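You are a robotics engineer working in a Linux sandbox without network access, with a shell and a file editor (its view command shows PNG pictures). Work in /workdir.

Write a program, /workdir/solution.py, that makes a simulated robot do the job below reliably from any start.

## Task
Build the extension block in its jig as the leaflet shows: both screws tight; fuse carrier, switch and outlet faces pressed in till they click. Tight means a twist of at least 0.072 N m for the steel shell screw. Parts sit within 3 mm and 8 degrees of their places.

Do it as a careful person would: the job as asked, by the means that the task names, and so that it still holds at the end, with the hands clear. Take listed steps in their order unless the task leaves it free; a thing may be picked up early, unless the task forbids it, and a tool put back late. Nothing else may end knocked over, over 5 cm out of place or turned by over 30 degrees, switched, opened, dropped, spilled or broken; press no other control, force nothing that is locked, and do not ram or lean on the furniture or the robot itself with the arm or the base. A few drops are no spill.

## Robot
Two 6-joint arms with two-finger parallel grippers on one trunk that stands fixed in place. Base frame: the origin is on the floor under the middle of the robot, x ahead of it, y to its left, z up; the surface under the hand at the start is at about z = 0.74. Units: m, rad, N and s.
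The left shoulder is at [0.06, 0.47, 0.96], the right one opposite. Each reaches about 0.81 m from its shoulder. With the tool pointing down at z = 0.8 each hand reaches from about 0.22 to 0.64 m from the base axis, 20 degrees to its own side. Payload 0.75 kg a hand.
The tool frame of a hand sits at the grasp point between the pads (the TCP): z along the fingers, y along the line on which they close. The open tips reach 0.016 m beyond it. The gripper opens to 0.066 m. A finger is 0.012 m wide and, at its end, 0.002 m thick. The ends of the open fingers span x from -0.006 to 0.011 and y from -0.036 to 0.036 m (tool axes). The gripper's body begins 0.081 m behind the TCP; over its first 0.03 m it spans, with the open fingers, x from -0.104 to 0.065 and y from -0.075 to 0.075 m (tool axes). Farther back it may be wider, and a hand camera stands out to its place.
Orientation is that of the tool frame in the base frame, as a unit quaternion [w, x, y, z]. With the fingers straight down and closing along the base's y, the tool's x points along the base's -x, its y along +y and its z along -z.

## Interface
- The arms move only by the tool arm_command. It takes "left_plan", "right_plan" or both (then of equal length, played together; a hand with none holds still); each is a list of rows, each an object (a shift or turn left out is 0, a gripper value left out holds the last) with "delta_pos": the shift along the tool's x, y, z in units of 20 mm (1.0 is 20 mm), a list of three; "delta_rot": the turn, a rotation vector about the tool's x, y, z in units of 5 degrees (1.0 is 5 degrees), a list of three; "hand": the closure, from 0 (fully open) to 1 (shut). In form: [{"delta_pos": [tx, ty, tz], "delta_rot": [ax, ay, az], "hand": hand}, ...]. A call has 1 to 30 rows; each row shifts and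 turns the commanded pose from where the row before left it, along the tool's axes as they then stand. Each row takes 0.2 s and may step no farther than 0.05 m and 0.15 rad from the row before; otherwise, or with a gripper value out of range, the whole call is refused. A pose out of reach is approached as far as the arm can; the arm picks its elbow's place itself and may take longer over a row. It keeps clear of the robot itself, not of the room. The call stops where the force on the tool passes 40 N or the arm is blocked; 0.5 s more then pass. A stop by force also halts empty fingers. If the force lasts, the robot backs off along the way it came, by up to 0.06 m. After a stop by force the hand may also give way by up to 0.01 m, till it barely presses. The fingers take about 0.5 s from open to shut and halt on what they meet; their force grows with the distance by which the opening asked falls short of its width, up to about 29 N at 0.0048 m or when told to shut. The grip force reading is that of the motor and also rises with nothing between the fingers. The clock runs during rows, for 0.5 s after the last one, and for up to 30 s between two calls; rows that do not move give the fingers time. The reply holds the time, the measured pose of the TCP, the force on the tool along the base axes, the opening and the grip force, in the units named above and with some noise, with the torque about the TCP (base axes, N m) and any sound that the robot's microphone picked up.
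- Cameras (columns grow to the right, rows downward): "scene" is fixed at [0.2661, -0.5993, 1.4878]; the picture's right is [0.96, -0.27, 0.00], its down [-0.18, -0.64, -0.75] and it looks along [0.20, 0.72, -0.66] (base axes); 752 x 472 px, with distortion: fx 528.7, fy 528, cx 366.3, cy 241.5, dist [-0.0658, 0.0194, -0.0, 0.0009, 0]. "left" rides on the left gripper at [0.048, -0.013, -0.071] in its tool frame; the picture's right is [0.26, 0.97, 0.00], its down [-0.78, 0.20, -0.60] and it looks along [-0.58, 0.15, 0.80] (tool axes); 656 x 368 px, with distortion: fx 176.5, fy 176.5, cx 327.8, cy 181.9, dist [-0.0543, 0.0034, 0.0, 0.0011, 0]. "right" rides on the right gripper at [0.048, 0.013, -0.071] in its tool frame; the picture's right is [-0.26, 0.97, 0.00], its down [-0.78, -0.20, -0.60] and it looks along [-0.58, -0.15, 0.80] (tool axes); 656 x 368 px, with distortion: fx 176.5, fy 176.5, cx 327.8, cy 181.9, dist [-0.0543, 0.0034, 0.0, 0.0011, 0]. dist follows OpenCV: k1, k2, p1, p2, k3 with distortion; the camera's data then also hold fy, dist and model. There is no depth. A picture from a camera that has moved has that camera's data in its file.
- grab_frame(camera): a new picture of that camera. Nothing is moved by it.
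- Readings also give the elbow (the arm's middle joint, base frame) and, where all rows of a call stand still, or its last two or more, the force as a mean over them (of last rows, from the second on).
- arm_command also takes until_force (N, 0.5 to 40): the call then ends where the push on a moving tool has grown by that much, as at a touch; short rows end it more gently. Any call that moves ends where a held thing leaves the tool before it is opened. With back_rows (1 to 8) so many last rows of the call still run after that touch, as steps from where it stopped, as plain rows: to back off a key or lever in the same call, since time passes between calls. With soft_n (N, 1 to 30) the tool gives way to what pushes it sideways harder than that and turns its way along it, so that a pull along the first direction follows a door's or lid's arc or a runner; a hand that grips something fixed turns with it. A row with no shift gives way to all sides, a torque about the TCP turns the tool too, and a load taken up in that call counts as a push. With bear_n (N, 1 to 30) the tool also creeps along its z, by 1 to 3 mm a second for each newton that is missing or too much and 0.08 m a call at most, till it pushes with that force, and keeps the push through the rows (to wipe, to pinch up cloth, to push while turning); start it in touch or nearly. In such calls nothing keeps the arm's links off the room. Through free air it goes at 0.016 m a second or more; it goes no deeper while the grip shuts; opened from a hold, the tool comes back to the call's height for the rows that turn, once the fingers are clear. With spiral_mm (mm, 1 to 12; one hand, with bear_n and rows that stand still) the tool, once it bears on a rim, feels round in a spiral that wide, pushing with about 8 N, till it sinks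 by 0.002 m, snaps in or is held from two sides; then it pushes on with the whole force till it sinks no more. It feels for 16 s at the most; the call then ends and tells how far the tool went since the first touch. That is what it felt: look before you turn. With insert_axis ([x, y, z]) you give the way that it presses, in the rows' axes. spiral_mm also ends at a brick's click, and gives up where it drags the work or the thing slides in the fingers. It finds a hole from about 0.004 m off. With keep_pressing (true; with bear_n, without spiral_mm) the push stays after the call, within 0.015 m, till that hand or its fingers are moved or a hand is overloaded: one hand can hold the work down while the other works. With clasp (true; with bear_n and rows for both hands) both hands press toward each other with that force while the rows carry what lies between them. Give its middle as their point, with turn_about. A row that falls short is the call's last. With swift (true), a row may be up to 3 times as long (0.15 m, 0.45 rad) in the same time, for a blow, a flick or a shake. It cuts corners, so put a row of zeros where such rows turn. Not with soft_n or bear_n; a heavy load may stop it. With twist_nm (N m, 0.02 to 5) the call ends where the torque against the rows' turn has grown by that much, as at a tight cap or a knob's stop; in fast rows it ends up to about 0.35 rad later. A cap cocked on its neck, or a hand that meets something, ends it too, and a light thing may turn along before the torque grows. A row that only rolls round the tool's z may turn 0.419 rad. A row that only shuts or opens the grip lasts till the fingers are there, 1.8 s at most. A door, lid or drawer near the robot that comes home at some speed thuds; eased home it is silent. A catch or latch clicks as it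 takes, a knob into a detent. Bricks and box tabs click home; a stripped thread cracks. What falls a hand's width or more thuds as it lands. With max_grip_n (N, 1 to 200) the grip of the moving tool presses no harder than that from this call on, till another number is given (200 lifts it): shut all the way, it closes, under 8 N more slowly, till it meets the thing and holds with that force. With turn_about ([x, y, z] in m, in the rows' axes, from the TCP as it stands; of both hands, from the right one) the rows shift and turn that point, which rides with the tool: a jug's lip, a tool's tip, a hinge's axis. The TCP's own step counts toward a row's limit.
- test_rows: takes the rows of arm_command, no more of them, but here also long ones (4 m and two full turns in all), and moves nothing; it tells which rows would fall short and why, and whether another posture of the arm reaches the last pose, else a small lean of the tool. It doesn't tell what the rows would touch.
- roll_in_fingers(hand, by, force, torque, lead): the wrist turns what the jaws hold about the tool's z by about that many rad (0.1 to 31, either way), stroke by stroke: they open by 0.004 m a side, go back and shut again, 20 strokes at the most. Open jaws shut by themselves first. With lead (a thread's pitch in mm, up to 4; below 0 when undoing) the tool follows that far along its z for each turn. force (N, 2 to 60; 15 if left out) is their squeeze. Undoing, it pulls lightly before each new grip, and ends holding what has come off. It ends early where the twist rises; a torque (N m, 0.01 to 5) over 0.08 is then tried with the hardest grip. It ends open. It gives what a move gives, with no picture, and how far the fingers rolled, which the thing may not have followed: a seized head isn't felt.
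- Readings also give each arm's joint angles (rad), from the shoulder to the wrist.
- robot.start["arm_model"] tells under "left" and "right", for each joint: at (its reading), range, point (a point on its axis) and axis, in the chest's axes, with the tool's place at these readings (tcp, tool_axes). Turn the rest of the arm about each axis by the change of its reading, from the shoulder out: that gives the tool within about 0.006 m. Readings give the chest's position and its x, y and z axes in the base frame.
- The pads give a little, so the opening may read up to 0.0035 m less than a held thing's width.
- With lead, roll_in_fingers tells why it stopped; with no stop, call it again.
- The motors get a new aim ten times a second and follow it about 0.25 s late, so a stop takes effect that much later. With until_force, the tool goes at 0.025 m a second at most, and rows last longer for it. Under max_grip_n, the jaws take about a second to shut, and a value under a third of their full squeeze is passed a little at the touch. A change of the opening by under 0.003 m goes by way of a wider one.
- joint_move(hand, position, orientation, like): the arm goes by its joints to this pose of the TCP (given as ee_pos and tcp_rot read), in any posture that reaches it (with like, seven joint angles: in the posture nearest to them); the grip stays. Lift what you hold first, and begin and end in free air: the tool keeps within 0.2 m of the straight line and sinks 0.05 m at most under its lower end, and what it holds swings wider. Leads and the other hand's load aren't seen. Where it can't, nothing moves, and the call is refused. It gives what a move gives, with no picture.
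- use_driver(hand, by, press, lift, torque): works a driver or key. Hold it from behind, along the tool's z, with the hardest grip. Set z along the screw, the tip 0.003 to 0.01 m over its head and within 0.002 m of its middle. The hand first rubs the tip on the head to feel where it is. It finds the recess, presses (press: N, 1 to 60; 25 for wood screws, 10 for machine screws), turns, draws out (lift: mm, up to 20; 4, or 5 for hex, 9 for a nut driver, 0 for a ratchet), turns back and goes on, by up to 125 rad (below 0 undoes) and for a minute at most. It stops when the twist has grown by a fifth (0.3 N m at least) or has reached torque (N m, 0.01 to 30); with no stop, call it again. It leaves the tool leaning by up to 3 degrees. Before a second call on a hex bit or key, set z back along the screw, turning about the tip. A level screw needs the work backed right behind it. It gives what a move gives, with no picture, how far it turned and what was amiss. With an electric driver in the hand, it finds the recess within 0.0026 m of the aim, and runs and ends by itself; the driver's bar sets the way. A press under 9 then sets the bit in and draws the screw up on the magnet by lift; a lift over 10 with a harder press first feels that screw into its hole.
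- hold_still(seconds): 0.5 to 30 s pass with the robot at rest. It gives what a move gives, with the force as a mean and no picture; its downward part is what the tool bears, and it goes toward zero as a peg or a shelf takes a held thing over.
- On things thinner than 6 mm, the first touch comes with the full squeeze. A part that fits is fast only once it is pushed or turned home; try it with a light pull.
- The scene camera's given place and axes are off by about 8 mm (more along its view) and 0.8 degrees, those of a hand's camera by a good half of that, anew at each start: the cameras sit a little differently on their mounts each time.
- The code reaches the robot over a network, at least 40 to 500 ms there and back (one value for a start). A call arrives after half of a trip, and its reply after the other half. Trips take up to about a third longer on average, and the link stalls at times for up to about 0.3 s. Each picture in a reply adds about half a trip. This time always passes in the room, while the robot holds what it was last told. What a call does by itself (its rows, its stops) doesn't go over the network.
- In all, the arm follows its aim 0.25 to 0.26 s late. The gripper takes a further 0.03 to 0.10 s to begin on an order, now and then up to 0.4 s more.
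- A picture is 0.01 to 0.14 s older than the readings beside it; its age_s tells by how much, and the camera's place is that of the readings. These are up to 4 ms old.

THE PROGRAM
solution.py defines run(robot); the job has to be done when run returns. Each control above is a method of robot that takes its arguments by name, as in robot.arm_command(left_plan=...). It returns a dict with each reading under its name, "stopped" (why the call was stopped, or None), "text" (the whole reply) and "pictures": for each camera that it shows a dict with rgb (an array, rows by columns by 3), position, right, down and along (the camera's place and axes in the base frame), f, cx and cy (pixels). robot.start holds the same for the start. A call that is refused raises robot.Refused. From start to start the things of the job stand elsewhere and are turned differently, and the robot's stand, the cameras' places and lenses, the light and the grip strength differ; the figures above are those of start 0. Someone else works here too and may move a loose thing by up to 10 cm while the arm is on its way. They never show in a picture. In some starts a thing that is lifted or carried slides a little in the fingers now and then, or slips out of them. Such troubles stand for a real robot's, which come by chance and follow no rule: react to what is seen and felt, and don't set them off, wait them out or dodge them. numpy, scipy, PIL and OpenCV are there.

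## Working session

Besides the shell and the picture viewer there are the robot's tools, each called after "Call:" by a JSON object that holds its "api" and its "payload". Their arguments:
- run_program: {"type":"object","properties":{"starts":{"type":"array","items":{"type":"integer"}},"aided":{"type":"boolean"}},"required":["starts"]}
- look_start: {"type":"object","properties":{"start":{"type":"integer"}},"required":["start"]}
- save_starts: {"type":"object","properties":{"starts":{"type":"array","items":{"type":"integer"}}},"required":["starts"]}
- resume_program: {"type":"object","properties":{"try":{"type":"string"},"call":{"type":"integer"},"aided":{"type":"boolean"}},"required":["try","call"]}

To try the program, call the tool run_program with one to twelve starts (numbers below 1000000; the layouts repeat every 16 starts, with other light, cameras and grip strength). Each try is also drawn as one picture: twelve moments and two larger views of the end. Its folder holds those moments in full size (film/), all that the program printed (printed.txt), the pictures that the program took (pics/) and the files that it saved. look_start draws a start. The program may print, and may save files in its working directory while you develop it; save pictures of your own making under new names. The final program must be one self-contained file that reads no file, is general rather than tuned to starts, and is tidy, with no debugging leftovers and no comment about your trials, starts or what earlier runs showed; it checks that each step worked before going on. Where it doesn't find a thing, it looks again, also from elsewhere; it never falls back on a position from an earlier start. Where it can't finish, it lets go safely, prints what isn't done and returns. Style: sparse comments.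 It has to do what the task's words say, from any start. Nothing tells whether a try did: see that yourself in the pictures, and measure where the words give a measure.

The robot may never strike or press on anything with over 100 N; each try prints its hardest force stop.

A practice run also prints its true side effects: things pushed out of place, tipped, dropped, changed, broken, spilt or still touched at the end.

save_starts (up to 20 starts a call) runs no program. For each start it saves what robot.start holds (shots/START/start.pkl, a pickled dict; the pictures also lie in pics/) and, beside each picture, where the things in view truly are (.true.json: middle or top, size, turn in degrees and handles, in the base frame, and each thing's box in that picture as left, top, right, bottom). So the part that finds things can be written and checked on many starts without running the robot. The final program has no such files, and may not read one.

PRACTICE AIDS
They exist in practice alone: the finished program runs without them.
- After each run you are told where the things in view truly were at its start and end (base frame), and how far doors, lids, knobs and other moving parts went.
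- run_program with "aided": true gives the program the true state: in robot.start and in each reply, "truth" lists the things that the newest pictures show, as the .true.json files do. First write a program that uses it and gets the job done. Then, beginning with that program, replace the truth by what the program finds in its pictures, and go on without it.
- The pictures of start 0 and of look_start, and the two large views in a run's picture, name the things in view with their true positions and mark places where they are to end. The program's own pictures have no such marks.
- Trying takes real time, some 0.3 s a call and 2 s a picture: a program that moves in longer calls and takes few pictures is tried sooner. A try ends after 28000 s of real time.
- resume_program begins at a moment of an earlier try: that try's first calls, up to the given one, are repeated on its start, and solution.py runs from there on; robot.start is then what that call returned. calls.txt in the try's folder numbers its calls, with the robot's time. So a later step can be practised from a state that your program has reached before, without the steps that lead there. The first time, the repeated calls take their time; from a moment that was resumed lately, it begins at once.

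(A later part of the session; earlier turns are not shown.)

```bash
cd /workdir; cat src/50_survey.py src/55_finding.py
```

```text
# ---------------------------------------------------------------- finding the board, calibrating, looking around

USUAL_JIG = at(550, 20, 752, -90 * DEG)
AREA = ((-320, 320), (-285, 190))
DOUBT = np.r_[np.tile([.025] * 3 + [.06] * 3 + [.0006] * 3 + [.004] * 3, 2), .1, .1, .002, .1]


def find_mat(view):
    """The jig's pose from one picture, without more than a rough idea of where it stands."""
    cell = 8
    xs, ys = np.arange(-520, 521, cell), np.arange(-380, 301, cell)
    ground = np.stack([*np.meshgrid(xs, ys), np.zeros((len(ys), len(xs)))], -1) * MM
    fits = []
    for yaw in np.arange(-12, 13, 4) * DEG:
        frame = USUAL_JIG @ at(yaw=yaw)
        points = apply(frame, ground)
        green = np.where(sample(view.channel('green'), view.project(points)) > .06, 1., -1.) * view.sees(points)
        inner, outer = (cv2.boxFilter(green, -1, ((MAT[2] + rim) // cell | 1, (MAT[3] + rim) // cell | 1), normalize=False)
                        for rim in (0, 80))
        score = (3 * inner - 2 * outer) - 1e3 * (norm(ground - [0, MAT[1] * MM, 0]) > .2)
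        row, column = np.unravel_index(score.argmax(), score.shape)
        fits.append((score.max(), frame @ at(xs[column], ys[row] - MAT[1])))
    results = []
    for _, T in sorted(fits, key=lambda f: -f[0])[:3]:
        results.append(fit([MAT_SHAPE], T, [view], (25, 25, 15, 4, 4, 4), (24, 18, 12, 8, 5, 3)))
    return max(results, key=lambda r: r.score)


class Survey:
    """Keeps the arms calibrated against the board and plans where to look from."""

    def __init__(self, robot):
        self.arms = {side: Arm(robot, side) for side in SHOULDER}
        self.jig = self.home = USUAL_JIG
        self.views, self.solution = [], np.zeros(len(DOUBT))

    def furniture(self, sunk=0):
        home, jig = self.home, self.jig
        leaflet = home @ pose(rot(-X * 30 * DEG), np.array([0, 128, -BOARD_THICKNESS]) * MM)
        return ([block(home, (-900, 900), (-300, 500), (-100, -BOARD_THICKNESS - sunk), name='bench'),
                 block(leaflet, (-245, 245), (0, 30), (0, 300), name='leaflet'),
                 block(leaflet, (250, 830), (-10, 30), (0, 300), name='leaflet'),
                 block(leaflet, (-800, -320), (-20, 30), (0, 300), name='leaflet'),
                 block(home, (312, 850), (-170, 80), (-12, 0), name='neighbour'),
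                 block(home, (350, 850), (-170, 80), (0, 40), name='neighbour'),
                 block(home, (-770, -330), (-150, 50), (-12, 0), name='neighbour'),
                 block(home, (-770, -348), (-150, 50), (0, 42), name='neighbour'),
                 around(jig, box(*BOARD, -20, -sunk), 'board')]
                + driver(home, 334, 24) + driver(jig, 237, -107)
                + [around(jig, solid, 'fixture') for solid in STOPS + FIXTURES[:2]])

    def obstacles(self):
        return Obstacles(self.furniture() + [block(self.jig, (-300, 330), (-280, 130), (0, 35))])

    def go(self, arm, goal, opening=None, margin=.02):
        for other in self.arms.values():
            if other is not arm and norm(other.T[:3, 3] - PARKED[other.side][:3, 3]) > .05:
                self.travel(other, inverse(other.side, PARKED[other.side]), None, margin)
        self.travel(arm, goal, opening, margin)

    def travel(self, arm, goal, opening, margin):
        arm.correct(arm.usual_offset)
        obstacles = self.obstacles()
        way = arm.route(goal, obstacles, margin)
        if way is None:
            raise Trouble('no free way')
        arm.lag = np.zeros(6)
        if arm.play(arm.paced(way, obstacles), opening):
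            raise Trouble('the arm was stopped on its way')

    def adopt(self, x):
        """x: joint offsets, camera mounts and the jig's pose, each in units of its doubt."""
        self.solution, x = x, x * DOUBT
        for arm, own in zip(self.arms.values(), x[:24].reshape(2, 12)):
            arm.usual_offset, arm.mount = own[:6], nudged(arm.seen_mount, own[6:], .016 * Z)
            arm.correct(arm.usual_offset)
        self.jig = self.home = nudged(USUAL_JIG, np.r_[x[24:27], 0, 0, x[27]])
        for view in self.views:
            view.arm.locate(view)

    def slopes(self):
        """How the jig moves, as each view has it, with the calibration's unknowns."""
        x, jig, cameras, columns = self.solution, self.jig, [view.T for view in self.views], []
        for change in np.eye(len(x)) * .01:
            self.adopt(x + change)
            columns.append([gap(jig, T @ inv(view.T) @ self.jig) * 100 for T, view in zip(cameras, self.views)])
        self.adopt(x)
        return np.transpose(columns, (1, 2, 0))

    def calibrate(self, spans):
        """Brings the mat's and the lower shell's edges into place in all views at once."""
        slopes = self.slopes()
        for span in spans:
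            terms = []
            for view, slope in zip(self.views, slopes):
                for shape in [MAT_SHAPE] + [LOWER] * (span < 7):
                    edges = shape.edges(self.jig, view)
                    if len(edges.points) > 5:
                        J, *rest = edge_terms(view, shape, self.jig, edges, span, self.jig[:3, 3])
                        terms.append((J @ slope, *rest))
            self.adopt(self.solution + pull_to_edges(terms, span, np.eye(len(DOUBT)) * 4, self.solution)[0])

    def start_from(self, view, jig):
        """Makes the calibration agree with the jig as the newest view shows it."""
        seen, weight = inv(view.T) @ jig, certainty((1, 1, 1, .5, .5, .5))
        for _ in range(3):
            slopes = self.slopes()
            info = np.eye(len(DOUBT)) + sum(slope.T @ weight @ slope for slope in slopes)
            pull = slopes[-1].T @ weight @ gap(self.jig, view.T @ seen)
            self.adopt(self.solution + np.linalg.solve(info, pull - self.solution))

    def first_look(self, arm):
        sign = np.sign(SHOULDER[arm.side][1])
        for x, y, z, yaw, pitch in ((.44, .13, 1.05, 0, -25), (.4, .05, 1.08, 0, -35), (.36, .15, 1.08, 180, 0),
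                                    (.45, .2, 1.08, -40, -30)):
            goal = inverse(arm.side, pose(downward(sign * yaw * DEG, pitch * DEG), [x, sign * y, z]))
            self.go(arm, goal, OPEN)
            pictures = [arm.picture]
            arm.look()
            arm.find_camera(pictures + [arm.picture])
            view = arm.view()
            found = find_mat(view)
            if found.score > .5:
                self.views.append(view)
                self.start_from(view, found.T)
                return self.calibrate((6, 4, 3))
        raise Trouble('the work board was not found')

    def sight(self, arm, q, points, obstacles):
        """Pixels per millimetre with which the camera would show each point."""
        view = View(arm.picture, forward(arm.side, q) @ arm.mount)
        view.range = arm.masks[min(arm.masks, key=lambda key: abs(key * MM - arm.opening))]
        offset = view.T[:3, 3] - points
        sharp = view.K[0, 0] * MM / norm(offset) * np.sqrt(np.maximum(unit(offset)[:, 2], 0)) * view.sees(points)
        good = sharp > 0
        if good.any():
            sharp[good] *= ~obstacles.hide(view.T[:3, 3], points[good])
        return sharp

    def viewpoints(self, arm, targets, distances, count, margin):
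        """Random free arm positions that have one of the targets in view."""
        obstacles, points, found = self.obstacles(), arm.points(), []
        for _ in range(40 * count):
            R = rot(level(RANDOM.uniform(0, 360) * DEG) * RANDOM.uniform(0, 38) * DEG)
            R = R @ downward(RANDOM.uniform(0, 360) * DEG)
            eye = arm.mount[:3, 3] + unit(Z + X * RANDOM.uniform(-.3, .1)) * RANDOM.uniform(*distances)
            q = inverse(arm.side, pose(R, targets[RANDOM.integers(len(targets))] - R @ eye))
            if allowed(q) and q[2] > .6 and q[4] > .5 and obstacles.arm_clearance(arm.side, q, points) > margin:
                found.append(q)
                if len(found) == count:
                    break
        return found

    def tour(self, arm, points, count, distances, screens, margin):
        """Goes to the places that show the points best, each from more than one side; yields at each."""
        options = self.viewpoints(arm, points, distances, 20 + 18 * count, margin)
        if not options:
            return
        sights = np.minimum([self.sight(arm, q, points, screens) for q in options], .136 / distances[0]) ** 2
        sides = unit(np.array([(forward(arm.side, q) @ arm.mount)[:3, 3] for q in options]) - points.mean(0))
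        best, fresh, chosen = np.zeros((2, len(points))), np.ones(len(options)), []
        for _ in range(min(count, len(options))):
            gain = (np.maximum(sights - best[0], 0) + .6 * (np.clip(sights, best[1], best[0]) - best[1]) + .1 * sights)
            k = np.argmax((gain.sum(1) + 1e-6) * fresh)
            chosen.append(options[k])
            best = np.sort(np.vstack([best, sights[k]]), 0)[:0:-1]
            fresh *= np.minimum(norm(sides - sides[k]) / .6, 1)
        while chosen:
            q = chosen.pop(int(np.argmin([norm((q - arm.goal) * [3, 3, 2, 1, 1, 1]) for q in chosen])))
            try:
                self.go(arm, q, OPEN, .85 * margin)
            except Trouble:
                continue
            yield

    def tour_half(self, arm):
        xs, ys = (np.arange(low + 20, high, 40) for low, high in AREA)
        points = apply(self.home, np.array([[x, y, 0] for x in xs for y in ys]) * MM)
        mine = norm(points - SHOULDER[arm.side]) < norm(points - SHOULDER[arm.side] * [1, -1, 1]) + .05
        drivers = Obstacles([b for b in self.furniture() if b.name == 'driver'])
        return self.tour(arm, points[mine], 7, (.16, .32), drivers, .04)

    def scan(self):
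        """Looks at the whole work area from several sides with both hands, calibrating on the way."""
        for arm in self.arms.values():
            self.first_look(arm)
            for done, _ in enumerate(self.tour_half(arm)):
                self.views.append(arm.look())
                self.calibrate((16, 10, 6) if done < 3 else (8, 4))
        self.calibrate((4, 3, 2, 1.5))


# ---------------------------------------------------------------- finding the parts

# Red over green, blue over green and brightness, as logarithms relative to the mat: their means and spreads.
COLOURS = {
    'mat': ((0, 0, 0), (.045, .035, .45)),
    'bench': ((.26, -.02, .35), (.035, .027, .25)),
    'wood': ((.42, -.27, .1), (.08, .07, .4)),
    'white': ((.23, .02, .72), (.035, .027, .17)),
    'grey': ((.21, .07, -.2), (.04, .035, .33)),
    'black': ((.17, .03, -1.1), (.09, .08, .3)),
    'red': ((1.2, -.05, -.5), (.3, .1, .5)),
    'blue': ((-.25, .45, -.1), (.17, .1, .5)),
    'pink': ((.44, .06, .45), (.06, .04, .35)),
    'brass': ((.33, -.65, -.6), (.1, .17, .5)),
}
SURE = .85


def tints(view):
    logs = cv2.GaussianBlur(np.log(view.rgb + np.float32(8)), (0, 0), .6)
    raw = cv2.transform(logs, np.array([[1, -1, 0], [0, -1, 1], [1 / 3] * 3]))
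    few = raw[::3, ::3][view.range[::3, ::3] > 0]
    if view.arm.mat_colour is None:
        view.arm.mat_colour = np.median(few[(few[:, 0] < -.07) & (few[:, 1] < .05)], 0)
    mat = few[(np.abs(few - view.arm.mat_colour) < (.06, .06, .6)).all(1)]
    return raw - (np.median(mat, 0) if len(mat) > 300 else view.arm.mat_colour)


def spots(view, tint):
    """How much each pixel differs from nearly all of a ring around it, as a screw's do."""
    rows, columns = np.indices(view.range.shape, np.float32)
    drop = sum(k * w for k, w in zip(((columns - view.K[0, 2]) / view.K[0, 0], (rows - view.K[1, 2]) / view.K[1, 1], 1),
                                     -view.T[2, :3]))
    radius = np.clip(view.K[0, 0] * .0105 * drop / (view.T[2, 3] - USUAL_JIG[2, 3]), 3, 40).astype(np.float32)
    scaled = tint / np.float32([.1, .06, .17])
    differences = []
    for angle in np.arange(12) * 30 * DEG:
        other = cv2.remap(scaled, columns + radius * float(np.cos(angle)), rows + radius * float(np.sin(angle)),
                          cv2.INTER_LINEAR, borderMode=cv2.BORDER_REPLICATE)
        differences.append(cv2.transform((other - scaled) ** 2, np.ones((1, 3))))
    third = np.partition(np.dstack(differences), 2)[..., 2]
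    return third / (third + .7) / (1 + ((tint[..., 0] - .21) / .14) ** 4 + ((tint[..., 1] - .03) / .1) ** 4)


def chance(view, colours):
    """A picture of how likely each pixel has one of the colours, from 0 to 255."""
    if 'mat' not in view.cache:
        tint = tints(view)
        odds = {name: 1 / (1 + cv2.transform((tint - np.float32(mean)) ** 2, np.array([spread]) ** -2.) / 6) ** 4
                for name, (mean, spread) in COLOURS.items()}
        total = sum(odds.values()) + 1e-5
        view.cache.update({name: (255 * part / total).astype(np.uint8) for name, part in odds.items()})
    if colours == ['steel'] and 'steel' not in view.cache:
        view.cache['steel'] = (255 * spots(view, tints(view))).astype(np.uint8)
    return sum(view.cache[name] for name in colours)


def masked(view, solids, behind=False):
    """The view with the given convex solids blanked out, or only what lies behind them."""
    view = copy.copy(view)
    view.range = view.range.copy()
    for points in solids:
        offset = points - view.T[:3, 3]
        if (offset @ view.T[:3, 2] > .33 * norm(offset)).any():
            hull, cover = cv2.convexHull(view.project(points).round().astype(np.int32)), np.zeros(view.range.shape, np.uint8)
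            cv2.polylines(cv2.fillConvexPoly(cover, hull, 1), [hull], True, 1, 3)
            np.minimum(view.range, np.int16(behind * norm(offset.mean(0)[:2]) / MM), view.range, where=cover > 0)
    return view


def presence(kind, views, points):
    """How well the views agree that each point (an array of rows and columns) has the kind's colour."""
    total, weight = 0, 2.5
    for view in views:
        uv = view.project(points)
        near = view.sees(points, uv) * .32 / norm(points - view.T[:3, 3]) ** 2
        total = total + near * sample(chance(view, kind.colours), uv, cv2.INTER_LINEAR) / 255
        weight = weight + near
    return total / weight


def peaks(kind, image, cell):
    """Where a map of the kind's colour looks like the kind seen from above."""
    if kind is not UPPER:
        return cv2.GaussianBlur(image, (0, 0), .15 * kind.size / cell)
    best = 0
    for yaw in np.arange(0, 360, 6) * DEG:
        kernel = np.zeros((65, 65))
        for points, sign in (kind.inner, 1), (kind.outer, -1):
            index = (points @ rot(Z * yaw).T / cell).round().astype(int) + 32
            np.add.at(kernel, (index[:, 1], index[:, 0]), sign / len(points))
        best = np.maximum(best, cv2.filter2D(cv2.GaussianBlur(image, (0, 0), .8), -1, kernel))
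    return best


def agreement(kind, T, views):
    """How much more of the kind's colour lies within its outline than around it; likewise for its patch."""
    sums = np.zeros((4, 2))
    for view in views:
        ray = unit(apply(T, kind.middle) - view.T[:3, 3])
        u = unit(np.cross(ray, T[:3, np.argmax(kind.high - kind.low)] + 1e-3))
        axes = np.array([u, np.cross(ray, u)])
        flat = (kind.outer @ T[:3, :3].T) @ axes.T
        grid = np.stack(np.meshgrid(*np.linspace(flat.min(0), flat.max(0), 36).T), -1).reshape(-1, 2)
        points = apply(T, kind.middle) + grid @ axes
        points = points[view.sees(points)]
        if len(points) < 30:
            continue
        origin = apply(inv(T), view.T[:3, 3])
        rays = unit(apply(inv(T), points) - origin)
        depth = kind.shape.cast(origin, rays)[0]
        uv, weight = view.project(points)[None], norm(origin) ** -2
        groups = [(depth < 9, depth == 9, kind.colours)]
        if kind.patch:
            hits = (origin + rays * depth[:, None]) / MM
            on = ((hits > kind.patch[0].min(0)) & (hits < kind.patch[0].max(0))).all(1)
            groups.append((on, ~on & (depth < 9), kind.patch[1]))
        for k, (inside, outside, colours) in enumerate(groups):
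            values = sample(chance(view, colours), uv, cv2.INTER_LINEAR)[0] / 255
            sums[2 * k:2 * k + 2] += [[weight * values[where].sum(), weight * where.sum()] for where in (inside, outside)]
    means = sums[:, 0] / (sums[:, 1] + 1e-9)
    return means[0] - means[1], means[2] - means[3]


def inside_board(points):
    """How far each point (jig frame) lies within the board's outline."""
    return (np.array(BOARD[2:]) / 2 * MM - np.abs(points[..., :2] - np.array(BOARD[:2]) * MM)).min(-1)


def flat_poses(kind):
    if kind is SCREW:
        return [np.eye(3), rot(Y * 81.5 * DEG), rot(Y * np.pi)]
    sides = [rot(X * np.pi / 2), rot(Y * np.pi / 2)] + [rot(-X * np.pi / 2), rot(-Y * np.pi / 2)] * (kind is SLEEVE)
    return [np.eye(3), rot(X * np.pi)] + sides[:{FACE: 0, UPPER: 0, STRIP: 1}.get(kind, 4)]


class Finder(Survey):
    def __init__(self, robot):
        super().__init__(robot)
        self.parts = []

    def resting(self, kind, R, spots):
        """The heights of a part's middle at which it touches the board or the bench."""
        rims = np.vstack([fill(*zip(solid.min(0), solid.max(0)), 14 if kind.size < .1 else 30) for solid in
                          kind.shape.solids]) * MM if kind is not SCREW else kind.shape.corners
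        points = (rims - kind.middle) @ np.swapaxes(R, -1, -2) + (spots * [1, 1, 0])[..., None, :]
        ground = self.jig[2, 3] - BOARD_THICKNESS * MM * (inside_board(apply(inv(self.jig), points)) < .0025)
        return (ground - points[..., 2]).max(-1)

    def guesses(self, kind, views, spot, loose):
        """Poses near the spot that fill the space of the kind's colour, found by random climbing."""
        cell = np.clip(kind.size / 50, .0015, .004)
        reach = .62 * kind.size + .014
        low = np.r_[spot[:2] - reach, self.jig[2, 3] - .013]
        shape = (np.array([2 * reach, 2 * reach, .08 if loose else .058]) / cell).astype(int)
        cells = low + cell * np.moveaxis(np.indices(shape), 0, -1)
        volume = presence(kind, views, cells.reshape(shape[0], -1, 3)).reshape(shape)
        probes = np.vstack([kind.inner, kind.outer])
        weights = np.r_[np.full(len(kind.inner), 1 / len(kind.inner)), np.full(len(kind.outer), -1 / len(kind.outer))]

        def rate(R, p):
            rest = self.resting(kind, R, p)
            p[..., 2] = np.maximum(p[..., 2], rest) if loose else rest
            index = np.clip((probes @ np.swapaxes(R, -1, -2) + (p - low)[..., None, :]) / cell + .5, 0, shape - 1)
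            return volume[tuple(np.moveaxis(index.astype(int), -1, 0))] @ weights

        def turns(vectors):
            return Rotation.from_rotvec(vectors.reshape(-1, 3)).as_matrix().reshape(*vectors.shape, 3)

        flats = flat_poses(kind)
        tips = flats + [np.eye(3)] * 2 + flats[1:] * loose
        sector = np.tile(np.arange(4), len(tips))
        tilting = np.repeat(np.arange(len(tips)) >= len(flats), 4)
        lean = np.c_[tilting, tilting, 0 * tilting][:, None] * min(.45, .025 / kind.size)
        size = (len(sector), 70, 3)
        R = (turns(RANDOM.normal(size=size) * lean)
             @ turns(Z * (sector[:, None, None] + RANDOM.random(size)[..., :1]) * np.pi / 2) @ np.repeat(tips, 4, 0)[:, None])
        p = spot + RANDOM.normal(size=size) * (.003 + .06 * kind.size)
        for scale in np.geomspace(1, .1, 10):
            score = rate(R, p)
            pick = np.arange(len(R)), score.argmax(1)
            R, p, score = R[pick], p[pick], score[pick]
            noise = RANDOM.normal(size=(2, len(R), 24, 3)) * scale * (np.arange(24) > 0)[:, None]
            found = sorted(zip(score, tilting, R, p), key=lambda entry: .03 * entry[1] - entry[0])
            R = turns(noise[0] * (lean * .5 + Z * min(.35, .03 / kind.size))) @ R[:, None]
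            p = p[:, None] + noise[1] * (.003 + .03 * kind.size)
        poses = []
        for score, tilted, R, p in found:
            T = pose(R, p - R @ kind.middle)
            if score > max(.7 * found[0][0], .05) and not any(
                    norm(gap(T, other @ twin)[3:]) < .25 and flat != tilted for other, flat in poses for twin in kind.twins):
                poses.append((T, not tilted))
        return poses[:8]

    def weigh(self, kind, T, flat, views, spread=None):
        """Fits a guess to the edges and rates it."""
        spread = spread or ((3, 3, .6, .3, .3, 8) if flat else (3, 3, 2, 8, 8, 8))
        found = fit([kind.shape], T, views, spread, (3, 2, 1.5), pivot=kind.middle)
        found.colour, patch = agreement(kind, found.T, views)
        found.flat = flat
        found.worth = (found.score + .7 * found.colour + .3 * patch + .04 * flat + .02 * np.round(found.T[2, 2]))
        return found

    def identify(self, kind, views, spot, loose=False):
        points = spot + lattice([kind.size * .4 / MM] * 2 + [0], kind.size * .4 / MM)
        sights = [view.sees(points).mean() ** 2 / norm(view.T[:3, 3] - spot) for view in views]
        views = [views[k] for k in np.argsort(sights)[::-1] if sights[k] > .1][:7]
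        fits = [self.weigh(kind, T, flat, views[:4]) for T, flat in self.guesses(kind, views, spot, loose)] if views else []
        return max(fits, key=lambda found: found.worth, default=None)

    def screened(self, kind, views, others):
        """The views without what could be taken for the kind."""
        solids = [solid for part in others for solid in part.solids() if part.kind is kind or kind in (SLEEVE, SCREW)]
        if kind in (UPPER, SLEEVE, SCREW):
            solids += [apply(self.jig, solid * MM) for solid in (slab(220, 56, 6, 0, 18), box(-100, 0, 10, 10, 0, 27),
                                                                 box(79, 0, 10, 10, 0, 27))]
        tall = [apply(frame, solid * MM) for frame, x, y in ((self.jig, 237, -107), (self.home, 334, 24))
                for solid in (box(x, y, 30, 30, 0, 58), box(x, y, 32, 32, 108, 208))]
        return [masked(masked(view, solids), tall, True) for view in views]

    def detect(self, kind, views, others, count, loose=False, margin=-12):
        """The likeliest parts of a kind in the views, the best first."""
        cell = 2 if kind is SCREW else 4
        xs, ys = (np.arange(low - margin, high + margin, cell) for low, high in AREA)
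        ground = apply(self.home, np.stack([*np.meshgrid(xs, ys), np.zeros((len(ys), len(xs)))], -1) * MM)
        ground[..., 2] -= BOARD_THICKNESS * MM * (inside_board(apply(inv(self.jig), ground)) < 0)
        views, found = self.screened(kind, views, others), []
        heights = {SCREW: (.004, .017), UPPER: (.011, .022)}.get(kind, (.012,)) + (.025, .034) * loose
        layers = [peaks(kind, presence(kind, views, ground + Z * h), cell * MM) for h in heights]
        score, layer = np.max(layers, 0), np.argmax(layers, 0)
        walls = Obstacles([b for b in self.furniture() if b.name in ('leaflet', 'neighbour')])
        for _ in range(count + 10):
            peak = np.unravel_index(score.argmax(), score.shape)
            spot = ground[peak] + Z * heights[layer[peak]]
            if score[peak] < .05 or sum(f.worth > .95 for f in found) >= count or len(found) > count + 3:
                break
            score[norm(ground - ground[peak]) < .008 + .25 * kind.size] = 0
            best = self.identify(kind, views, spot, loose) if walls.distances(spot[None]).min() > 0 else None
            if best:
                found.append(best)
                views = [masked(view, Part(kind, best.T).solids()) for view in views] if best.worth > .75 else views
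                score[norm((ground - apply(best.T, kind.middle))[..., :2]) < .5 * kind.size * (best.worth > .75)] = 0
        return sorted(found, key=lambda f: -f.worth)

    def shell(self):
        return CLOSED if any(part.kind is UPPER and part.seat is not None for part in self.parts) else LOWER

    def look(self, arm, exact=False):
        """A close picture, in which the board, or the shell alone, tells where the hand truly is."""
        view = arm.look()
        if arm.part:
            arm.part.T = view.tool @ inv(arm.part.grip)
        clear = [masked(view, [solid for part in self.parts if part.kind is not UPPER or part.seat is None
                               for solid in part.solids()])]
        shell, pivot, T = self.shell(), apply(inv(self.jig), view.tool[:3, 3]), self.jig
        stages = [([MAT_SHAPE], (2, 2, 1.2, .25, .25, .25), (8, 5)), ([MAT_SHAPE, shell], (1.5, 1.5, 1, .2, .2, .2), (4, 3, 2))]
        for shapes, spread, spans in stages + [([shell], (.7, .7, .5, .1, .1, .2), (2, 1.5, 1.5))] * exact:
            found = fit(shapes, T, clear, spread, spans, pivot=pivot)
            T = found.T
        arm.correct(wrap(inverse(arm.side, self.jig @ inv(T) @ view.tool) - view.read_q))
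        before = view.tool  #D
        arm.locate(view)
        note('   look', found.score, int(found.count), (gap(before, view.tool) * 1e3).round(1))  #D
        picture(view, [(MAT_SHAPE, self.jig), (shell, self.jig)], 'look')  #D
        return view

    def inspect(self, spot, reach, count, distances):
        """Pictures of a spot's surroundings from several sides."""
        arm = min(self.arms.values(), key=lambda arm: norm(spot - SHOULDER[arm.side]))
        points = np.r_[spot[:2], self.jig[2, 3] + .008] + lattice((reach, reach, 0), reach / 2)
        screens = Obstacles([b for b in self.obstacles().blocks if b.name in ('driver', 'shell', 'neighbour')])
        return [self.look(arm) for _ in self.tour(arm, points, count, distances, screens, .03)]

    def find(self, part, views=(), spots=None):
        """Looks for a part until close pictures confirm it: where it was, then around there, then everywhere."""
        kind, views, loose = part.kind, list(views), not views
        others = [other for other in self.parts if other is not part]
        spots, tried, best = [part.centre] if spots is None else list(spots), [], None
        for scope in 'near', 'wide', 'wide', None:
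            for spot in spots:
                close = self.inspect(spot, 400 * kind.size + 8, 3, (.12 + .3 * kind.size, .17 + .3 * kind.size))
                found = self.identify(kind, self.screened(kind, close, others), spot, loose)
                note('  find', kind.name, scope, found and (found.worth, found.score, found.colour), found and DEV.robot.err(kind, found.T))  #D
                [picture(view, [(kind.shape, found.T)], 'find') for view in close if found]  #D
                if found and found.worth > SURE:
                    return part.place(found.T)
                best = found if found and (best is None or found.worth > best.worth) else best
                views, tried = views + close, tried + [spot]
            if scope == 'near':
                views += self.inspect(part.centre, 120, 3, (.17, .28))
            elif scope:
                views = [self.look(arm) for arm in self.arms.values() for _ in self.tour_half(arm)]
            spots = [apply(found.T, kind.middle) for found in self.detect(kind, views, others, 1, loose, 0)] if scope else []
            spots = [spot for spot in spots if scope == 'wide' or all(norm(spot - old) > .008 for old in tried)][:2]
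        if best is None or best.worth < .6:
            raise Trouble(f'the {kind.name} was not found')
        part.place(best.T)

    def take_stock(self):
        doubts = []
        for kind in FACE, FUSE, SWITCH, STRIP, UPPER, SLEEVE, SCREW:
            count = len(kind.seats)
            found = self.detect(kind, self.views, self.parts, count)
            spare = [apply(f.T, kind.middle) for f in found[count:count + 2]]
            for k in range(count):
                part = Part(kind, found[k].T if k < len(found) else self.jig @ at(0, -110))
                self.parts.append(part)
                note('stock', kind.name, k < len(found) and (round(found[k].worth, 2), found[k].flat), DEV.robot.err(kind, part.T))  #D
                if k >= len(found) or found[k].worth < 1 or part.T[2, 2] < .7:
                    doubts.append((part, [part.centre] + spare))
        for view in self.views:
            view.cache.clear()
        for part, spots in doubts:
            self.find(part, self.views, spots)
        self.views = []
```

```bash
cd /workdir; cat src/60_handling.py src/70_board.py src/80_assembly.py
```

```text
# ---------------------------------------------------------------- picking up and setting down

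SHELL_BLOCKS = (walls(0, 214, 50, 3, 0, RIM) + [box(0, 0, 214, 50, 0, 7)] + [box(x, 0, 10, 10, 0, 27) for x in SCREW_X]
                + [box(a * 94, b * 23.3, 8, 2.4, 0, 20) for a in (-1, 1) for b in (-1, 1)])
WORKING_X = .415
HANDLES = {'right': [((187, -33), 28)], 'left': [((-245, 0), 16), ((-245, 40), 16), ((-165, 0), 16)]}


class Handling(Finder):
    def obstacles(self, without=None, sunk=0):
        if not self.parts:
            return super().obstacles()
        return Obstacles(self.furniture(sunk) + [around(self.jig, solid, 'shell') for solid in SHELL_BLOCKS]
                         + [part.block() for part in self.parts if part is not without and part.grip is None])

    def working_pose(self):
        return self.home @ at(y=min(WORKING_X - self.home[0, 3], 0) / MM)

    def handle_zone(self, side):
        point, width = HANDLES[side][0]
        return around(self.jig, box(*point, 20, width + 36, 0, 30))

    def crowding(self, arm, T, width, obstacles, gaps=(.012, .007)):
        """The cost of having the fingers around a thing at this tool pose, and the opening for it."""
        near, best = obstacles.near(T[:3, 3], .17), (np.inf, OPEN)
        shut = near.arm_clearance(arm.side, inverse(arm.side, T), hand_points(width))
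        for k, opening in enumerate(np.minimum(width + np.array(gaps), OPEN)):
            if shut > .001 and best[0] > .4 * k:
                clearances = near.distances(apply(T, hand_points(opening))).min(1)
                above = near.distances(apply(shifted(T, .015 * Z), hand_points(opening))).min()
                room, body = min(shut, clearances.min(), above), clearances[-len(HAND_POINTS):].min()
                cost = .4 * k + (max(.005 - room, 0) / .0025) ** 2 + (max(.015 - body, 0) / .008) ** 2
                best = min(best, (cost if room > .001 else np.inf, opening))
        return best

    def put_costs(self, arm, kind, places, G, seating):
        """The cost of the arm's posture at each place; a part that seeks its seat leans outward."""
        tools = places @ G
        if not seating:
            return awkwardness(arm.side, tools)
        out = unit((tools[:, :3, 3] - SHOULDER[arm.side]) * [1, 1, 0])
        aslant = np.abs(np.cross(out, tools[:, :3, 1])[:, 2])
        tools[:, :3, 3] += out * norm(kind.lean) * HAND
        return 2 * (awkwardness(arm.side, tools) + aslant * (kind is SCREW))

    def plan(self, part, goals, seating=False, arms=None):
        """The best arm and grip to take the part to one of the goals, each a cost and a pose in the jig's frame."""
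        kind, best = part.kind, Record(cost=np.inf, part=part)
        if not goals:
            return best
        here, there = self.obstacles(part, 3), self.obstacles(part, 0 if seating else 3)
        extra, places = np.array([cost for cost, _ in goals]), self.jig @ np.array([T for _, T in goals])
        places[:, 2, 3] += (kind.catch + .003) * (seating and kind in (SCREW, FACE))
        if part.grip is None:
            grips = [grip for grip in kind.grips if grip.seating or not seating]
            tools = part.T @ np.array([grip.T for grip in grips])
            options = [(cost + grip.cost, arm, grip) for arm in self.arms.values()
                       for cost, grip in zip(awkwardness(arm.side, tools), grips) if cost < np.inf]
        else:
            options = [(0, arm, Record(T=part.grip, width=arm.opening)) for arm in self.arms.values() if arm.part is part]
        checks = 0
        for cost, arm, grip in sorted(options, key=lambda option: option[0]):
            if cost + extra.min() > best.cost - .05 or checks > 2500:
                break
            puts = extra + self.put_costs(arm, kind, places, grip.T, seating)
            if cost + puts.min() >= best.cost - .05:
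                continue
            crowded, opening = self.crowding(arm, part.T @ grip.T, grip.width, here) if part.grip is None else (0, OPEN)
            for k in np.argsort(puts)[:12]:
                checks += 1
                total = cost + crowded + puts[k]
                if total >= best.cost - .05:
                    break
                total += self.crowding(arm, places[k] @ grip.T, grip.width, there, (.007,))[0] * (1 + seating)
                if total < best.cost:
                    best = Record(cost=total, part=part, arm=arm, G=grip.T, width=grip.width, opening=opening,
                                  pick_cost=cost + crowded, goal=goals[k][1])
        return best

    def plan_seating(self, part, seat):
        return self.plan(part, [(0, seat @ twin) for twin in part.kind.twins], True)

    def plan_rest(self, part, seats):
        """To a free place that is handy for one of the seats; the part ends upright or a quarter turn nearer to it."""
        kind, cell, low = part.kind, .005, np.array([-.48, -.3, 0])
        grid = low + cell * np.moveaxis(np.indices((192, 80, 1)), 0, -1)[:, :, 0]
        inside = inside_board(grid)
        grid[..., 2] = -BOARD_THICKNESS * MM * (inside < 0)
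        things = Obstacles([b for b in self.obstacles(part).blocks if b.name not in ('bench', 'board')]
                           + [self.handle_zone(side) for side in HANDLES])
        room = np.array([things.distances(apply(self.jig, row + .005 * Z)).min(1) for row in grid])
        bench = np.minimum(np.abs(grid[..., 0]) - BOARD[2] / 2 * MM - .008,
                           apply(inv(self.home) @ self.jig, grid)[..., 1] - BENCH_FRONT)
        room = np.minimum(room, np.where(inside > 0, inside + .012 * (kind is UPPER), bench))
        spots, work = grid[::3, ::3].reshape(-1, 3), self.working_pose()
        later = np.where(spots[:, 2:] < 0, apply(self.jig, spots), apply(work, spots))
        handy = [norm((later - shoulder)[:, :2]) for shoulder in SHOULDER.values()
                 if min(norm(((work @ seat)[:3, 3] - shoulder)[:2]) for seat in seats) < .61]
        fixed = 25 * np.clip(np.min(handy, 0) - .55, 0, .2) + 1. * (spots[:, 2] < 0) + 1.5 * norm(spots - [0, -.11, 0])
        tips = [np.eye(3)] if part.T[2, 2] > -.5 else [R for R in flat_poses(kind) if abs(R[2, 2]) < .5]
        goals, wanted = [], .03 if kind is SCREW else .022
        for tip, yaw in itertools.product(tips, np.arange(0, 360, 30) * DEG):
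            R = rot(Z * yaw) @ tip
            skin = (kind.skin - kind.middle) @ R.T
            index = np.clip((spots[:, None, :2] + skin[:, :2] - low[:2]) / cell + .5, 0, np.array(room.shape) - 1).astype(int)
            free = room[index[..., 0], index[..., 1]].min(1)
            costs = fixed + (np.maximum(wanted - free, 0) / .012) ** 2 + .2 * abs(np.sin(yaw)) + 99 * (free < .006)
            foot = -(kind.shape.corners - kind.middle) @ R[2]
            goals += [(costs[k], pose(R, spots[k] + Z * foot.max() - R @ kind.middle)) for k in np.argsort(costs)[:120:2]
                      if costs[k] < 99]
        return self.plan(part, goals)

    def lower(self, arm, T, **options):
        """Comes down on a tool pose from above, correcting on the way."""
        arm.move(shifted(T, .014 * Z), step=.009, **options)
        arm.trim()
        arm.move(shifted(T, .006 * Z), step=.003, fine=True)
        arm.trim()
        return arm.move(T, step=.002, fine=True)

    def rise(self, arm, height):
        arm.settle()
        T = arm.T
        path = arm.line(shifted(T, .012 * Z), step=.004, fine=True)
        return arm.play(path + list(arm.sweep(path[-1], arm.raised(path[-1], T[2, 3] + height))))

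    def refit(self, part, view):
        kind, T = part.kind, part.T
        views = self.screened(kind, [view], [other for other in self.parts if other is not part])
        flat, shifts = np.abs(T[2, :3]).max() > .995, lattice((7, 7, 0), 1)
        fits = []
        for turn in (0, -10, 10)[:1 if kind is UPPER or kind is SCREW and flat else 3]:
            start = nudged(T, np.r_[0, 0, 0, 0, 0, turn * DEG], part.centre)
            match = edge_match(kind.shape, start, views, shifts, 1.2) - (norm(shifts) / .03) ** 2
            for shift in [shifts[match.argmax()]] + [0 * Z] * (turn == 0):
                fits.append(self.weigh(kind, shifted(start, shift), flat, views, (2, 2, .4, .3, .3, 5) if flat else (2, 2, 1, 3, 3, 4)))
        found = max(fits, key=lambda found: found.worth)
        note('  refit', kind.name, found.worth, found.score, found.colour, (gap(T, found.T) * 1e3).round(1), DEV.robot.err(kind, found.T))  #D
        picture(view, [(kind.shape, found.T)], 'refit')  #D
        if found.worth < (.55 if kind is SCREW else .7):
            raise Lost(f'the {kind.name} is not where it was')
        part.place(found.T)

    def see_held(self, part, arm, view):
        """Corrects the grip by a picture; the part may have slid down or swung in the fingers."""
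        kind, T, axes = part.kind, view.tool @ inv(part.grip), view.tool[:3, :3]
        pivot, down = apply(part.grip, np.array([PAD_X, 0, 11]) * MM), unit(axes[:, 1] * axes[2, 1] - Z)
        fits = []
        for slide, swing in [(0, 0), (2.5, 0), (5, 0), (8, 0), (0, 7), (0, -7), (0, 15), (0, -15)]:
            start = nudged(T, np.r_[down * slide * MM, axes[:, 1] * swing * DEG], apply(T, pivot))
            found = fit([kind.shape], start, [view], (.8, .3, .6, .4, 1.5, .4), (3, 2, 1.5), axes, pivot)
            fits.append((found.score - .03 * (slide + abs(swing) > 0) - .004 * (slide + abs(swing)), found.T))
        score, found = max(fits, key=lambda entry: entry[0])
        note('  held', kind.name, np.round([f[0] for f in fits], 2), (gap(inv(view.tool) @ T @ pose(p=pivot), inv(view.tool) @ found @ pose(p=pivot)) * 1e3).round(1), 'tilt', np.arccos(min(found[2, 2], 1)) / DEG, DEV.robot.true(kind, found)['tilt'])  #D
        picture(view, [(kind.shape, found)], 'held')  #D
        part.T, part.grip = found, inv(found) @ view.tool

    def check_hold(self, arm):
        if abs(arm.width - arm.opening + .0012) > .0025:
            raise Lost(f'the {arm.part.kind.name} is not held as it should be')

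    def pick(self, plan):
        if plan.cost == np.inf:
            raise Trouble(f'no way to grip the {plan.part.kind.name}')
        part, arm = plan.part, plan.arm
        note('pick', part.kind.name, arm.side, 'cost', plan.cost, plan.pick_cost, 'tilt', np.arccos(-(part.T @ plan.G)[2, 2]) / DEG, 'q', inverse(arm.side, part.T @ plan.G))  #D
        for _ in range(3):
            T, planned = part.T @ plan.G, part.centre
            self.go(arm, arm.raised(inverse(arm.side, T @ at(z=-28)), T[2, 3] + .035), max(plan.opening, .04), .015)
            self.refit(part, self.look(arm))
            if norm(part.centre - planned) < .005:
                break
        T = part.T @ plan.G
        cost, opening = self.crowding(arm, T, plan.width, self.obstacles(part, 3))
        if cost + awkwardness(arm.side, T) > plan.pick_cost + 1:
            raise Trouble(f'the planned grip does not suit the {part.kind.name}')
        self.lower(arm, T, opening=opening)
        if norm(gap(T, arm.T)[:3]) > .0012:
            arm.trim()
            arm.move(T, step=.001, fine=True)
        note('  at', (gap(T, arm.T) * 1e3).round(1))  #D
        arm.settle()
        arm.stay(5, opening=0)
        slip = gap(np.eye(4), inv(T) @ arm.T) * [1, 0, 1, 0, 1, 0]
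        part.grip, arm.part, arm.opening = plan.G @ nudged(np.eye(4), slip), part, plan.width
        note('  width', arm.width * 1e3, (gap(T, arm.T) * 1e3).round(1))  #D
        self.check_hold(arm)
        self.rise(arm, .03)
        self.check_hold(arm)

    def let_go(self, arm, by=.009):
        part, arm.part = arm.part, None
        part.T, part.grip = arm.T @ inv(part.grip), None
        arm.settle()
        arm.stay(4, opening=min(arm.opening + by, OPEN))

    def carry(self, arm, goal, height):
        """Takes the held part to a height over a pose in the jig's frame, and looks how it is held there."""
        part = arm.part
        T = shifted(self.jig @ goal @ part.grip, Z * height)
        self.go(arm, arm.raised(inverse(arm.side, T), T[2, 3] + .018), margin=.012)
        arm.move(T, step=.005)
        arm.trim()
        self.check_hold(arm)
        self.see_held(part, arm, self.look(arm, True))

    def set_down(self, plan):
        part, arm = plan.part, plan.arm
        self.carry(arm, plan.goal, .018)
        T = self.jig @ plan.goal
        self.lower(arm, shifted(T @ part.grip, -.0012 * Z))
        note('set down', part.kind.name, plan.goal[:3, 3] * 1e3, (gap(T @ part.grip, arm.T) * 1e3).round(1), DEV.robot.true(part.kind, T)['tilt'])  #D
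        self.let_go(arm, .012)
        part.place(shifted(T, gap(T, part.T)[:3] * [1, 1, 0]))
        self.rise(arm, .04)
        note('  ', DEV.robot.err(part.kind, part.T))  #D

    def recover(self, part, trouble):
        """Leaves the hands empty and the part's place known."""
        note('TROUBLE', trouble)  #D
        for arm in self.arms.values():
            if arm.part and abs(arm.width - arm.opening) < .004:
                self.rise(arm, .03)
                plan = self.plan_rest(part, part.kind.seats)
                if plan.cost < np.inf:
                    try:
                        return self.set_down(plan)
                    except Trouble:
                        pass
            if arm.part:
                trouble = Lost()
                self.let_go(arm, .012)
            if arm.T[2, 3] < self.jig[2, 3] + .06:
                self.rise(arm, .04)
        if isinstance(trouble, Lost):
            self.find(part)

    def shift(self, part, seats):
        plan = self.plan_rest(part, seats)
        self.pick(plan)
        self.set_down(plan)


# ---------------------------------------------------------------- sliding the board

class Board(Handling):
    stuck = False

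    def in_the_way(self, points, goal):
        return any(inside_board(apply(inv(T), points)).max() > -.008 for T in [self.jig] + between(self.jig, goal, .02))

    def rides(self, part):
        local = inv(self.jig) @ part.T
        return (apply(local, part.kind.shape.corners)[:, 2].min() > -.003
                and inside_board(apply(local, part.kind.middle)) > (.025 if part.kind is UPPER else .006))

    def plan_handle(self, arm, goal):
        obstacles = Obstacles([b for b in self.obstacles(sunk=3).blocks if b.name != 'fixture'])
        options = [Record(cost=np.inf)]
        for (point, width), yaw, pitch in itertools.product(HANDLES[arm.side], (0, np.pi), np.arange(-40, 41, 5) * DEG):
            R = downward(yaw, pitch)
            G = pose(R, (np.r_[point, 1 + 4.6 * abs(np.sin(pitch))] - R @ [PAD_X, 0, 16]) * MM)
            cost = awkwardness(arm.side, np.array([self.jig, goal]) @ G).sum()
            if cost < np.inf:
                crowded, opening = self.crowding(arm, self.jig @ G, width * MM, obstacles)
                cost += crowded + self.crowding(arm, goal @ G, width * MM, Obstacles(driver(self.home, 334, 24)))[0]
                options.append(Record(cost=cost, opening=opening, width=width * MM, G=G))
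        return min(options, key=lambda option: option.cost)

    def take_handle(self, arm, goal):
        plan = self.plan_handle(arm, goal)
        for _ in range(3 * (plan.cost < np.inf)):
            T = self.jig @ plan.G
            self.travel(arm, arm.raised(inverse(arm.side, T), T[2, 3] + .04), plan.opening, .015)
            self.look(arm)
            self.lower(arm, T)
            arm.stay(5, opening=0)
            arm.opening = plan.width
            note('handle', arm.side, plan.cost, plan.G[:3, 3] * 1e3, arm.width * 1e3, (gap(T, arm.T) * 1e3).round(1))  #D
            if abs(arm.width - plan.width) < .005:
                return
            self.release_handle(arm)
        raise Trouble('the board could not be taken hold of')

    def release_handle(self, arm):
        arm.stay(3, opening=arm.opening + .01)
        self.rise(arm, .04)

    def slide(self, goal):
        """Both hands take the board by its fixtures and slide it."""
        arms, start = list(self.arms.values()), self.jig
        riders = [part for part in self.parts if self.rides(part)]
        for arm in arms:
            self.travel(arm, inverse(arm.side, PARKED[arm.side]), None, .02)
        for arm in arms:
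            self.take_handle(arm, goal)
        holds = [inv(start) @ arm.T for arm in arms]
        forces = np.tile(unit(gap(start, goal)[:3]) * 4, (2, 1))
        for k, jig in enumerate(between(start, goal, .008) + [goal] * 6):
            misses = [gap(arm.T, jig @ hold)[:3] * [1, 1, 0] for arm, hold in zip(arms, holds)]
            if jig is goal and norm(misses).max() < .002:
                break
            for arm, hold, force in zip(arms, holds, forces):
                arm.move(jig @ hold, step=.003, force=force - 1.5 * Z)
            for arm, hold, force in zip(arms, holds, forces):
                force += gap(arm.T, jig @ hold)[:3] * [150, 150, 0]
                force *= min(1, 14 / norm(force))
            note(' slide', *[(gap(arm.T, jig @ hold)[:3] * 1e3).round(1) for arm, hold in zip(arms, holds)], forces.round(1).tolist(), [a.reply[a.side + '_ft_force'] for a in arms], [a.reply['stopped'] for a in arms])  #D
        ends = [arm.T for arm in arms]
        for arm in arms:
            arm.goal = arm.q
            arm.stay(2)
        for arm in arms:
            self.release_handle(arm)
        self.jig = shifted(goal, np.mean([gap(goal @ hold, end)[:3] for hold, end in zip(holds, ends)], 0) * [1, 1, 0])
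        self.find_jig()
        for part in riders:
            part.T = self.jig @ inv(start) @ part.T

    def find_jig(self):
        views = []
        for arm in self.arms.values():
            sign = np.sign(SHOULDER[arm.side][1])
            T = self.jig @ pose(downward(np.pi / 2), np.array([-sign * 100, -70, 150]) * MM)
            self.go(arm, arm.raised(inverse(arm.side, T), 0), OPEN)
            views.append(arm.look())
        T = fit([MAT_SHAPE], self.jig, views, (10, 10, .3, .1, .1, 3), (16, 10, 6, 3)).T
        starts = [T] + [nudged(self.jig, gap(self.jig, find_mat(view).T) * [1, 1, 0, 0, 0, 1]) for view in views]
        found = max((fit([MAT_SHAPE, self.shell()], T, views, (2, 2, .3, .05, .05, 1), (4, 3, 2, 1.5)) for T in starts),
                    key=lambda found: found.score)
        note('jig', found.score, (gap(self.jig, found.T) * 1e3).round(1))  #D
        self.jig = nudged(self.jig, gap(self.jig, found.T) * [1, 1, 0, 0, 0, 1])

    def bring_near(self):
        """Clears the bench in front of the board and pulls the board to where the hands reach every seat."""
        goal = self.working_pose()
        for _ in range(25):
            blocking = [part for part in self.parts
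                        if not self.rides(part) and self.in_the_way(apply(part.T, part.kind.skin), goal)]
            for arm in self.arms.values():
                if not blocking and self.plan_handle(arm, goal).cost > 6:
                    zone = Obstacles([self.handle_zone(arm.side)])
                    blocking = [part for part in self.parts
                                if part.kind is not STRIP and zone.distances(apply(part.T, part.kind.skin)).min() < .012]
            if not blocking:
                return self.slide(goal)
            part = blocking[RANDOM.integers(len(blocking))] if self.stuck else max(blocking, key=lambda part: part.kind.size)
            try:
                self.shift(part, part.kind.seats)
                self.stuck = False
            except Trouble as trouble:
                self.stuck = True
                self.recover(part, trouble)
        raise Trouble('the bench in front of the board could not be cleared')


# ---------------------------------------------------------------- putting the parts in

class Approach:
    """Places of a held part's leading corner about the seat's rim: outward from the shoulder, across and up, in mm."""

    def __init__(self, arm, home):
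        self.arm, self.part, kind = arm, arm.part, arm.part.kind
        self.out = level(arm.goal[0])
        self.axes = np.array([self.out, np.cross(Z, self.out), Z])
        sides = np.sign(self.out @ home[:3, :3])
        self.corner, self.lean = sides * kind.foot, home[:3, :3] @ (sides[[1, 0, 2]] * [-1, 1, 0] * kind.lean)
        self.rim = shifted(home, Z * kind.depth)

    def tool(self, place, leaning=1):
        step = np.r_[np.array(place) * MM @ self.axes, self.lean * leaning]
        return nudged(self.rim, step, apply(self.rim, self.corner)) @ self.part.grip

    def place(self):
        return self.axes @ (apply(self.arm.T @ inv(self.part.grip), self.corner) - apply(self.rim, self.corner)) / MM

    def move(self, *places, leaning=1, **options):
        self.arm.move(*[self.tool(place, leaning) for place in places], fine=True, **options)
        return self.place()


class Assembly(Board):
    def fetch(self, part, seat):
        """Picks the part up for its seat; one that lies badly for that is first set down handier."""
        plan = self.plan_seating(part, seat)
        for _ in range(3):
            note('plan', part.kind.name, plan.cost)  #D
            if plan.cost < (5 if part.kind is SCREW else 2.5):
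                break
            rest = self.plan_rest(part, [seat])
            if rest.cost == np.inf:
                break
            now, part.T = part.T, self.jig @ rest.goal
            after, part.T = self.plan_seating(part, seat), now
            note('  rest', rest.cost, after.cost)  #D
            if plan.cost < after.cost + 1.5 + .3 * rest.cost + 2 * (part.kind is SCREW) and plan.cost < np.inf:
                break
            self.pick(rest)
            self.set_down(rest)
            plan = self.plan_seating(part, seat)
        self.pick(plan)
        return plan

    def hover(self, arm, goal):
        """Brings the held part over its seat, leaning, until a picture shows it there."""
        kind = arm.part.kind
        self.carry(arm, goal, kind.depth + .008)
        way = Approach(arm, self.jig @ goal)
        if abs(way.place()[1]) > 2:
            arm.move(way.tool((-3, 0, 7), 0), step=.002)
            arm.trim()
            self.look(arm, True)
        return Approach(arm, self.jig @ goal)

    def resync(self, arm):
        """After the robot's own motions the commanded pose is unknown; a move by the joints makes it known again."""
        arm.send([shifted(arm.aim, Z * .004 * k) for k in range(1, 8)])
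        T = shifted(arm.read_pose, Z * .01)
        orientation = np.roll(Rotation.from_matrix(T[:3, :3]).as_quat(), 1)
        arm.read(arm.robot.joint_move(hand=arm.side, position=T[:3, 3].tolist(), orientation=orientation.tolist()))
        arm.aim = T
        arm.settle()
```

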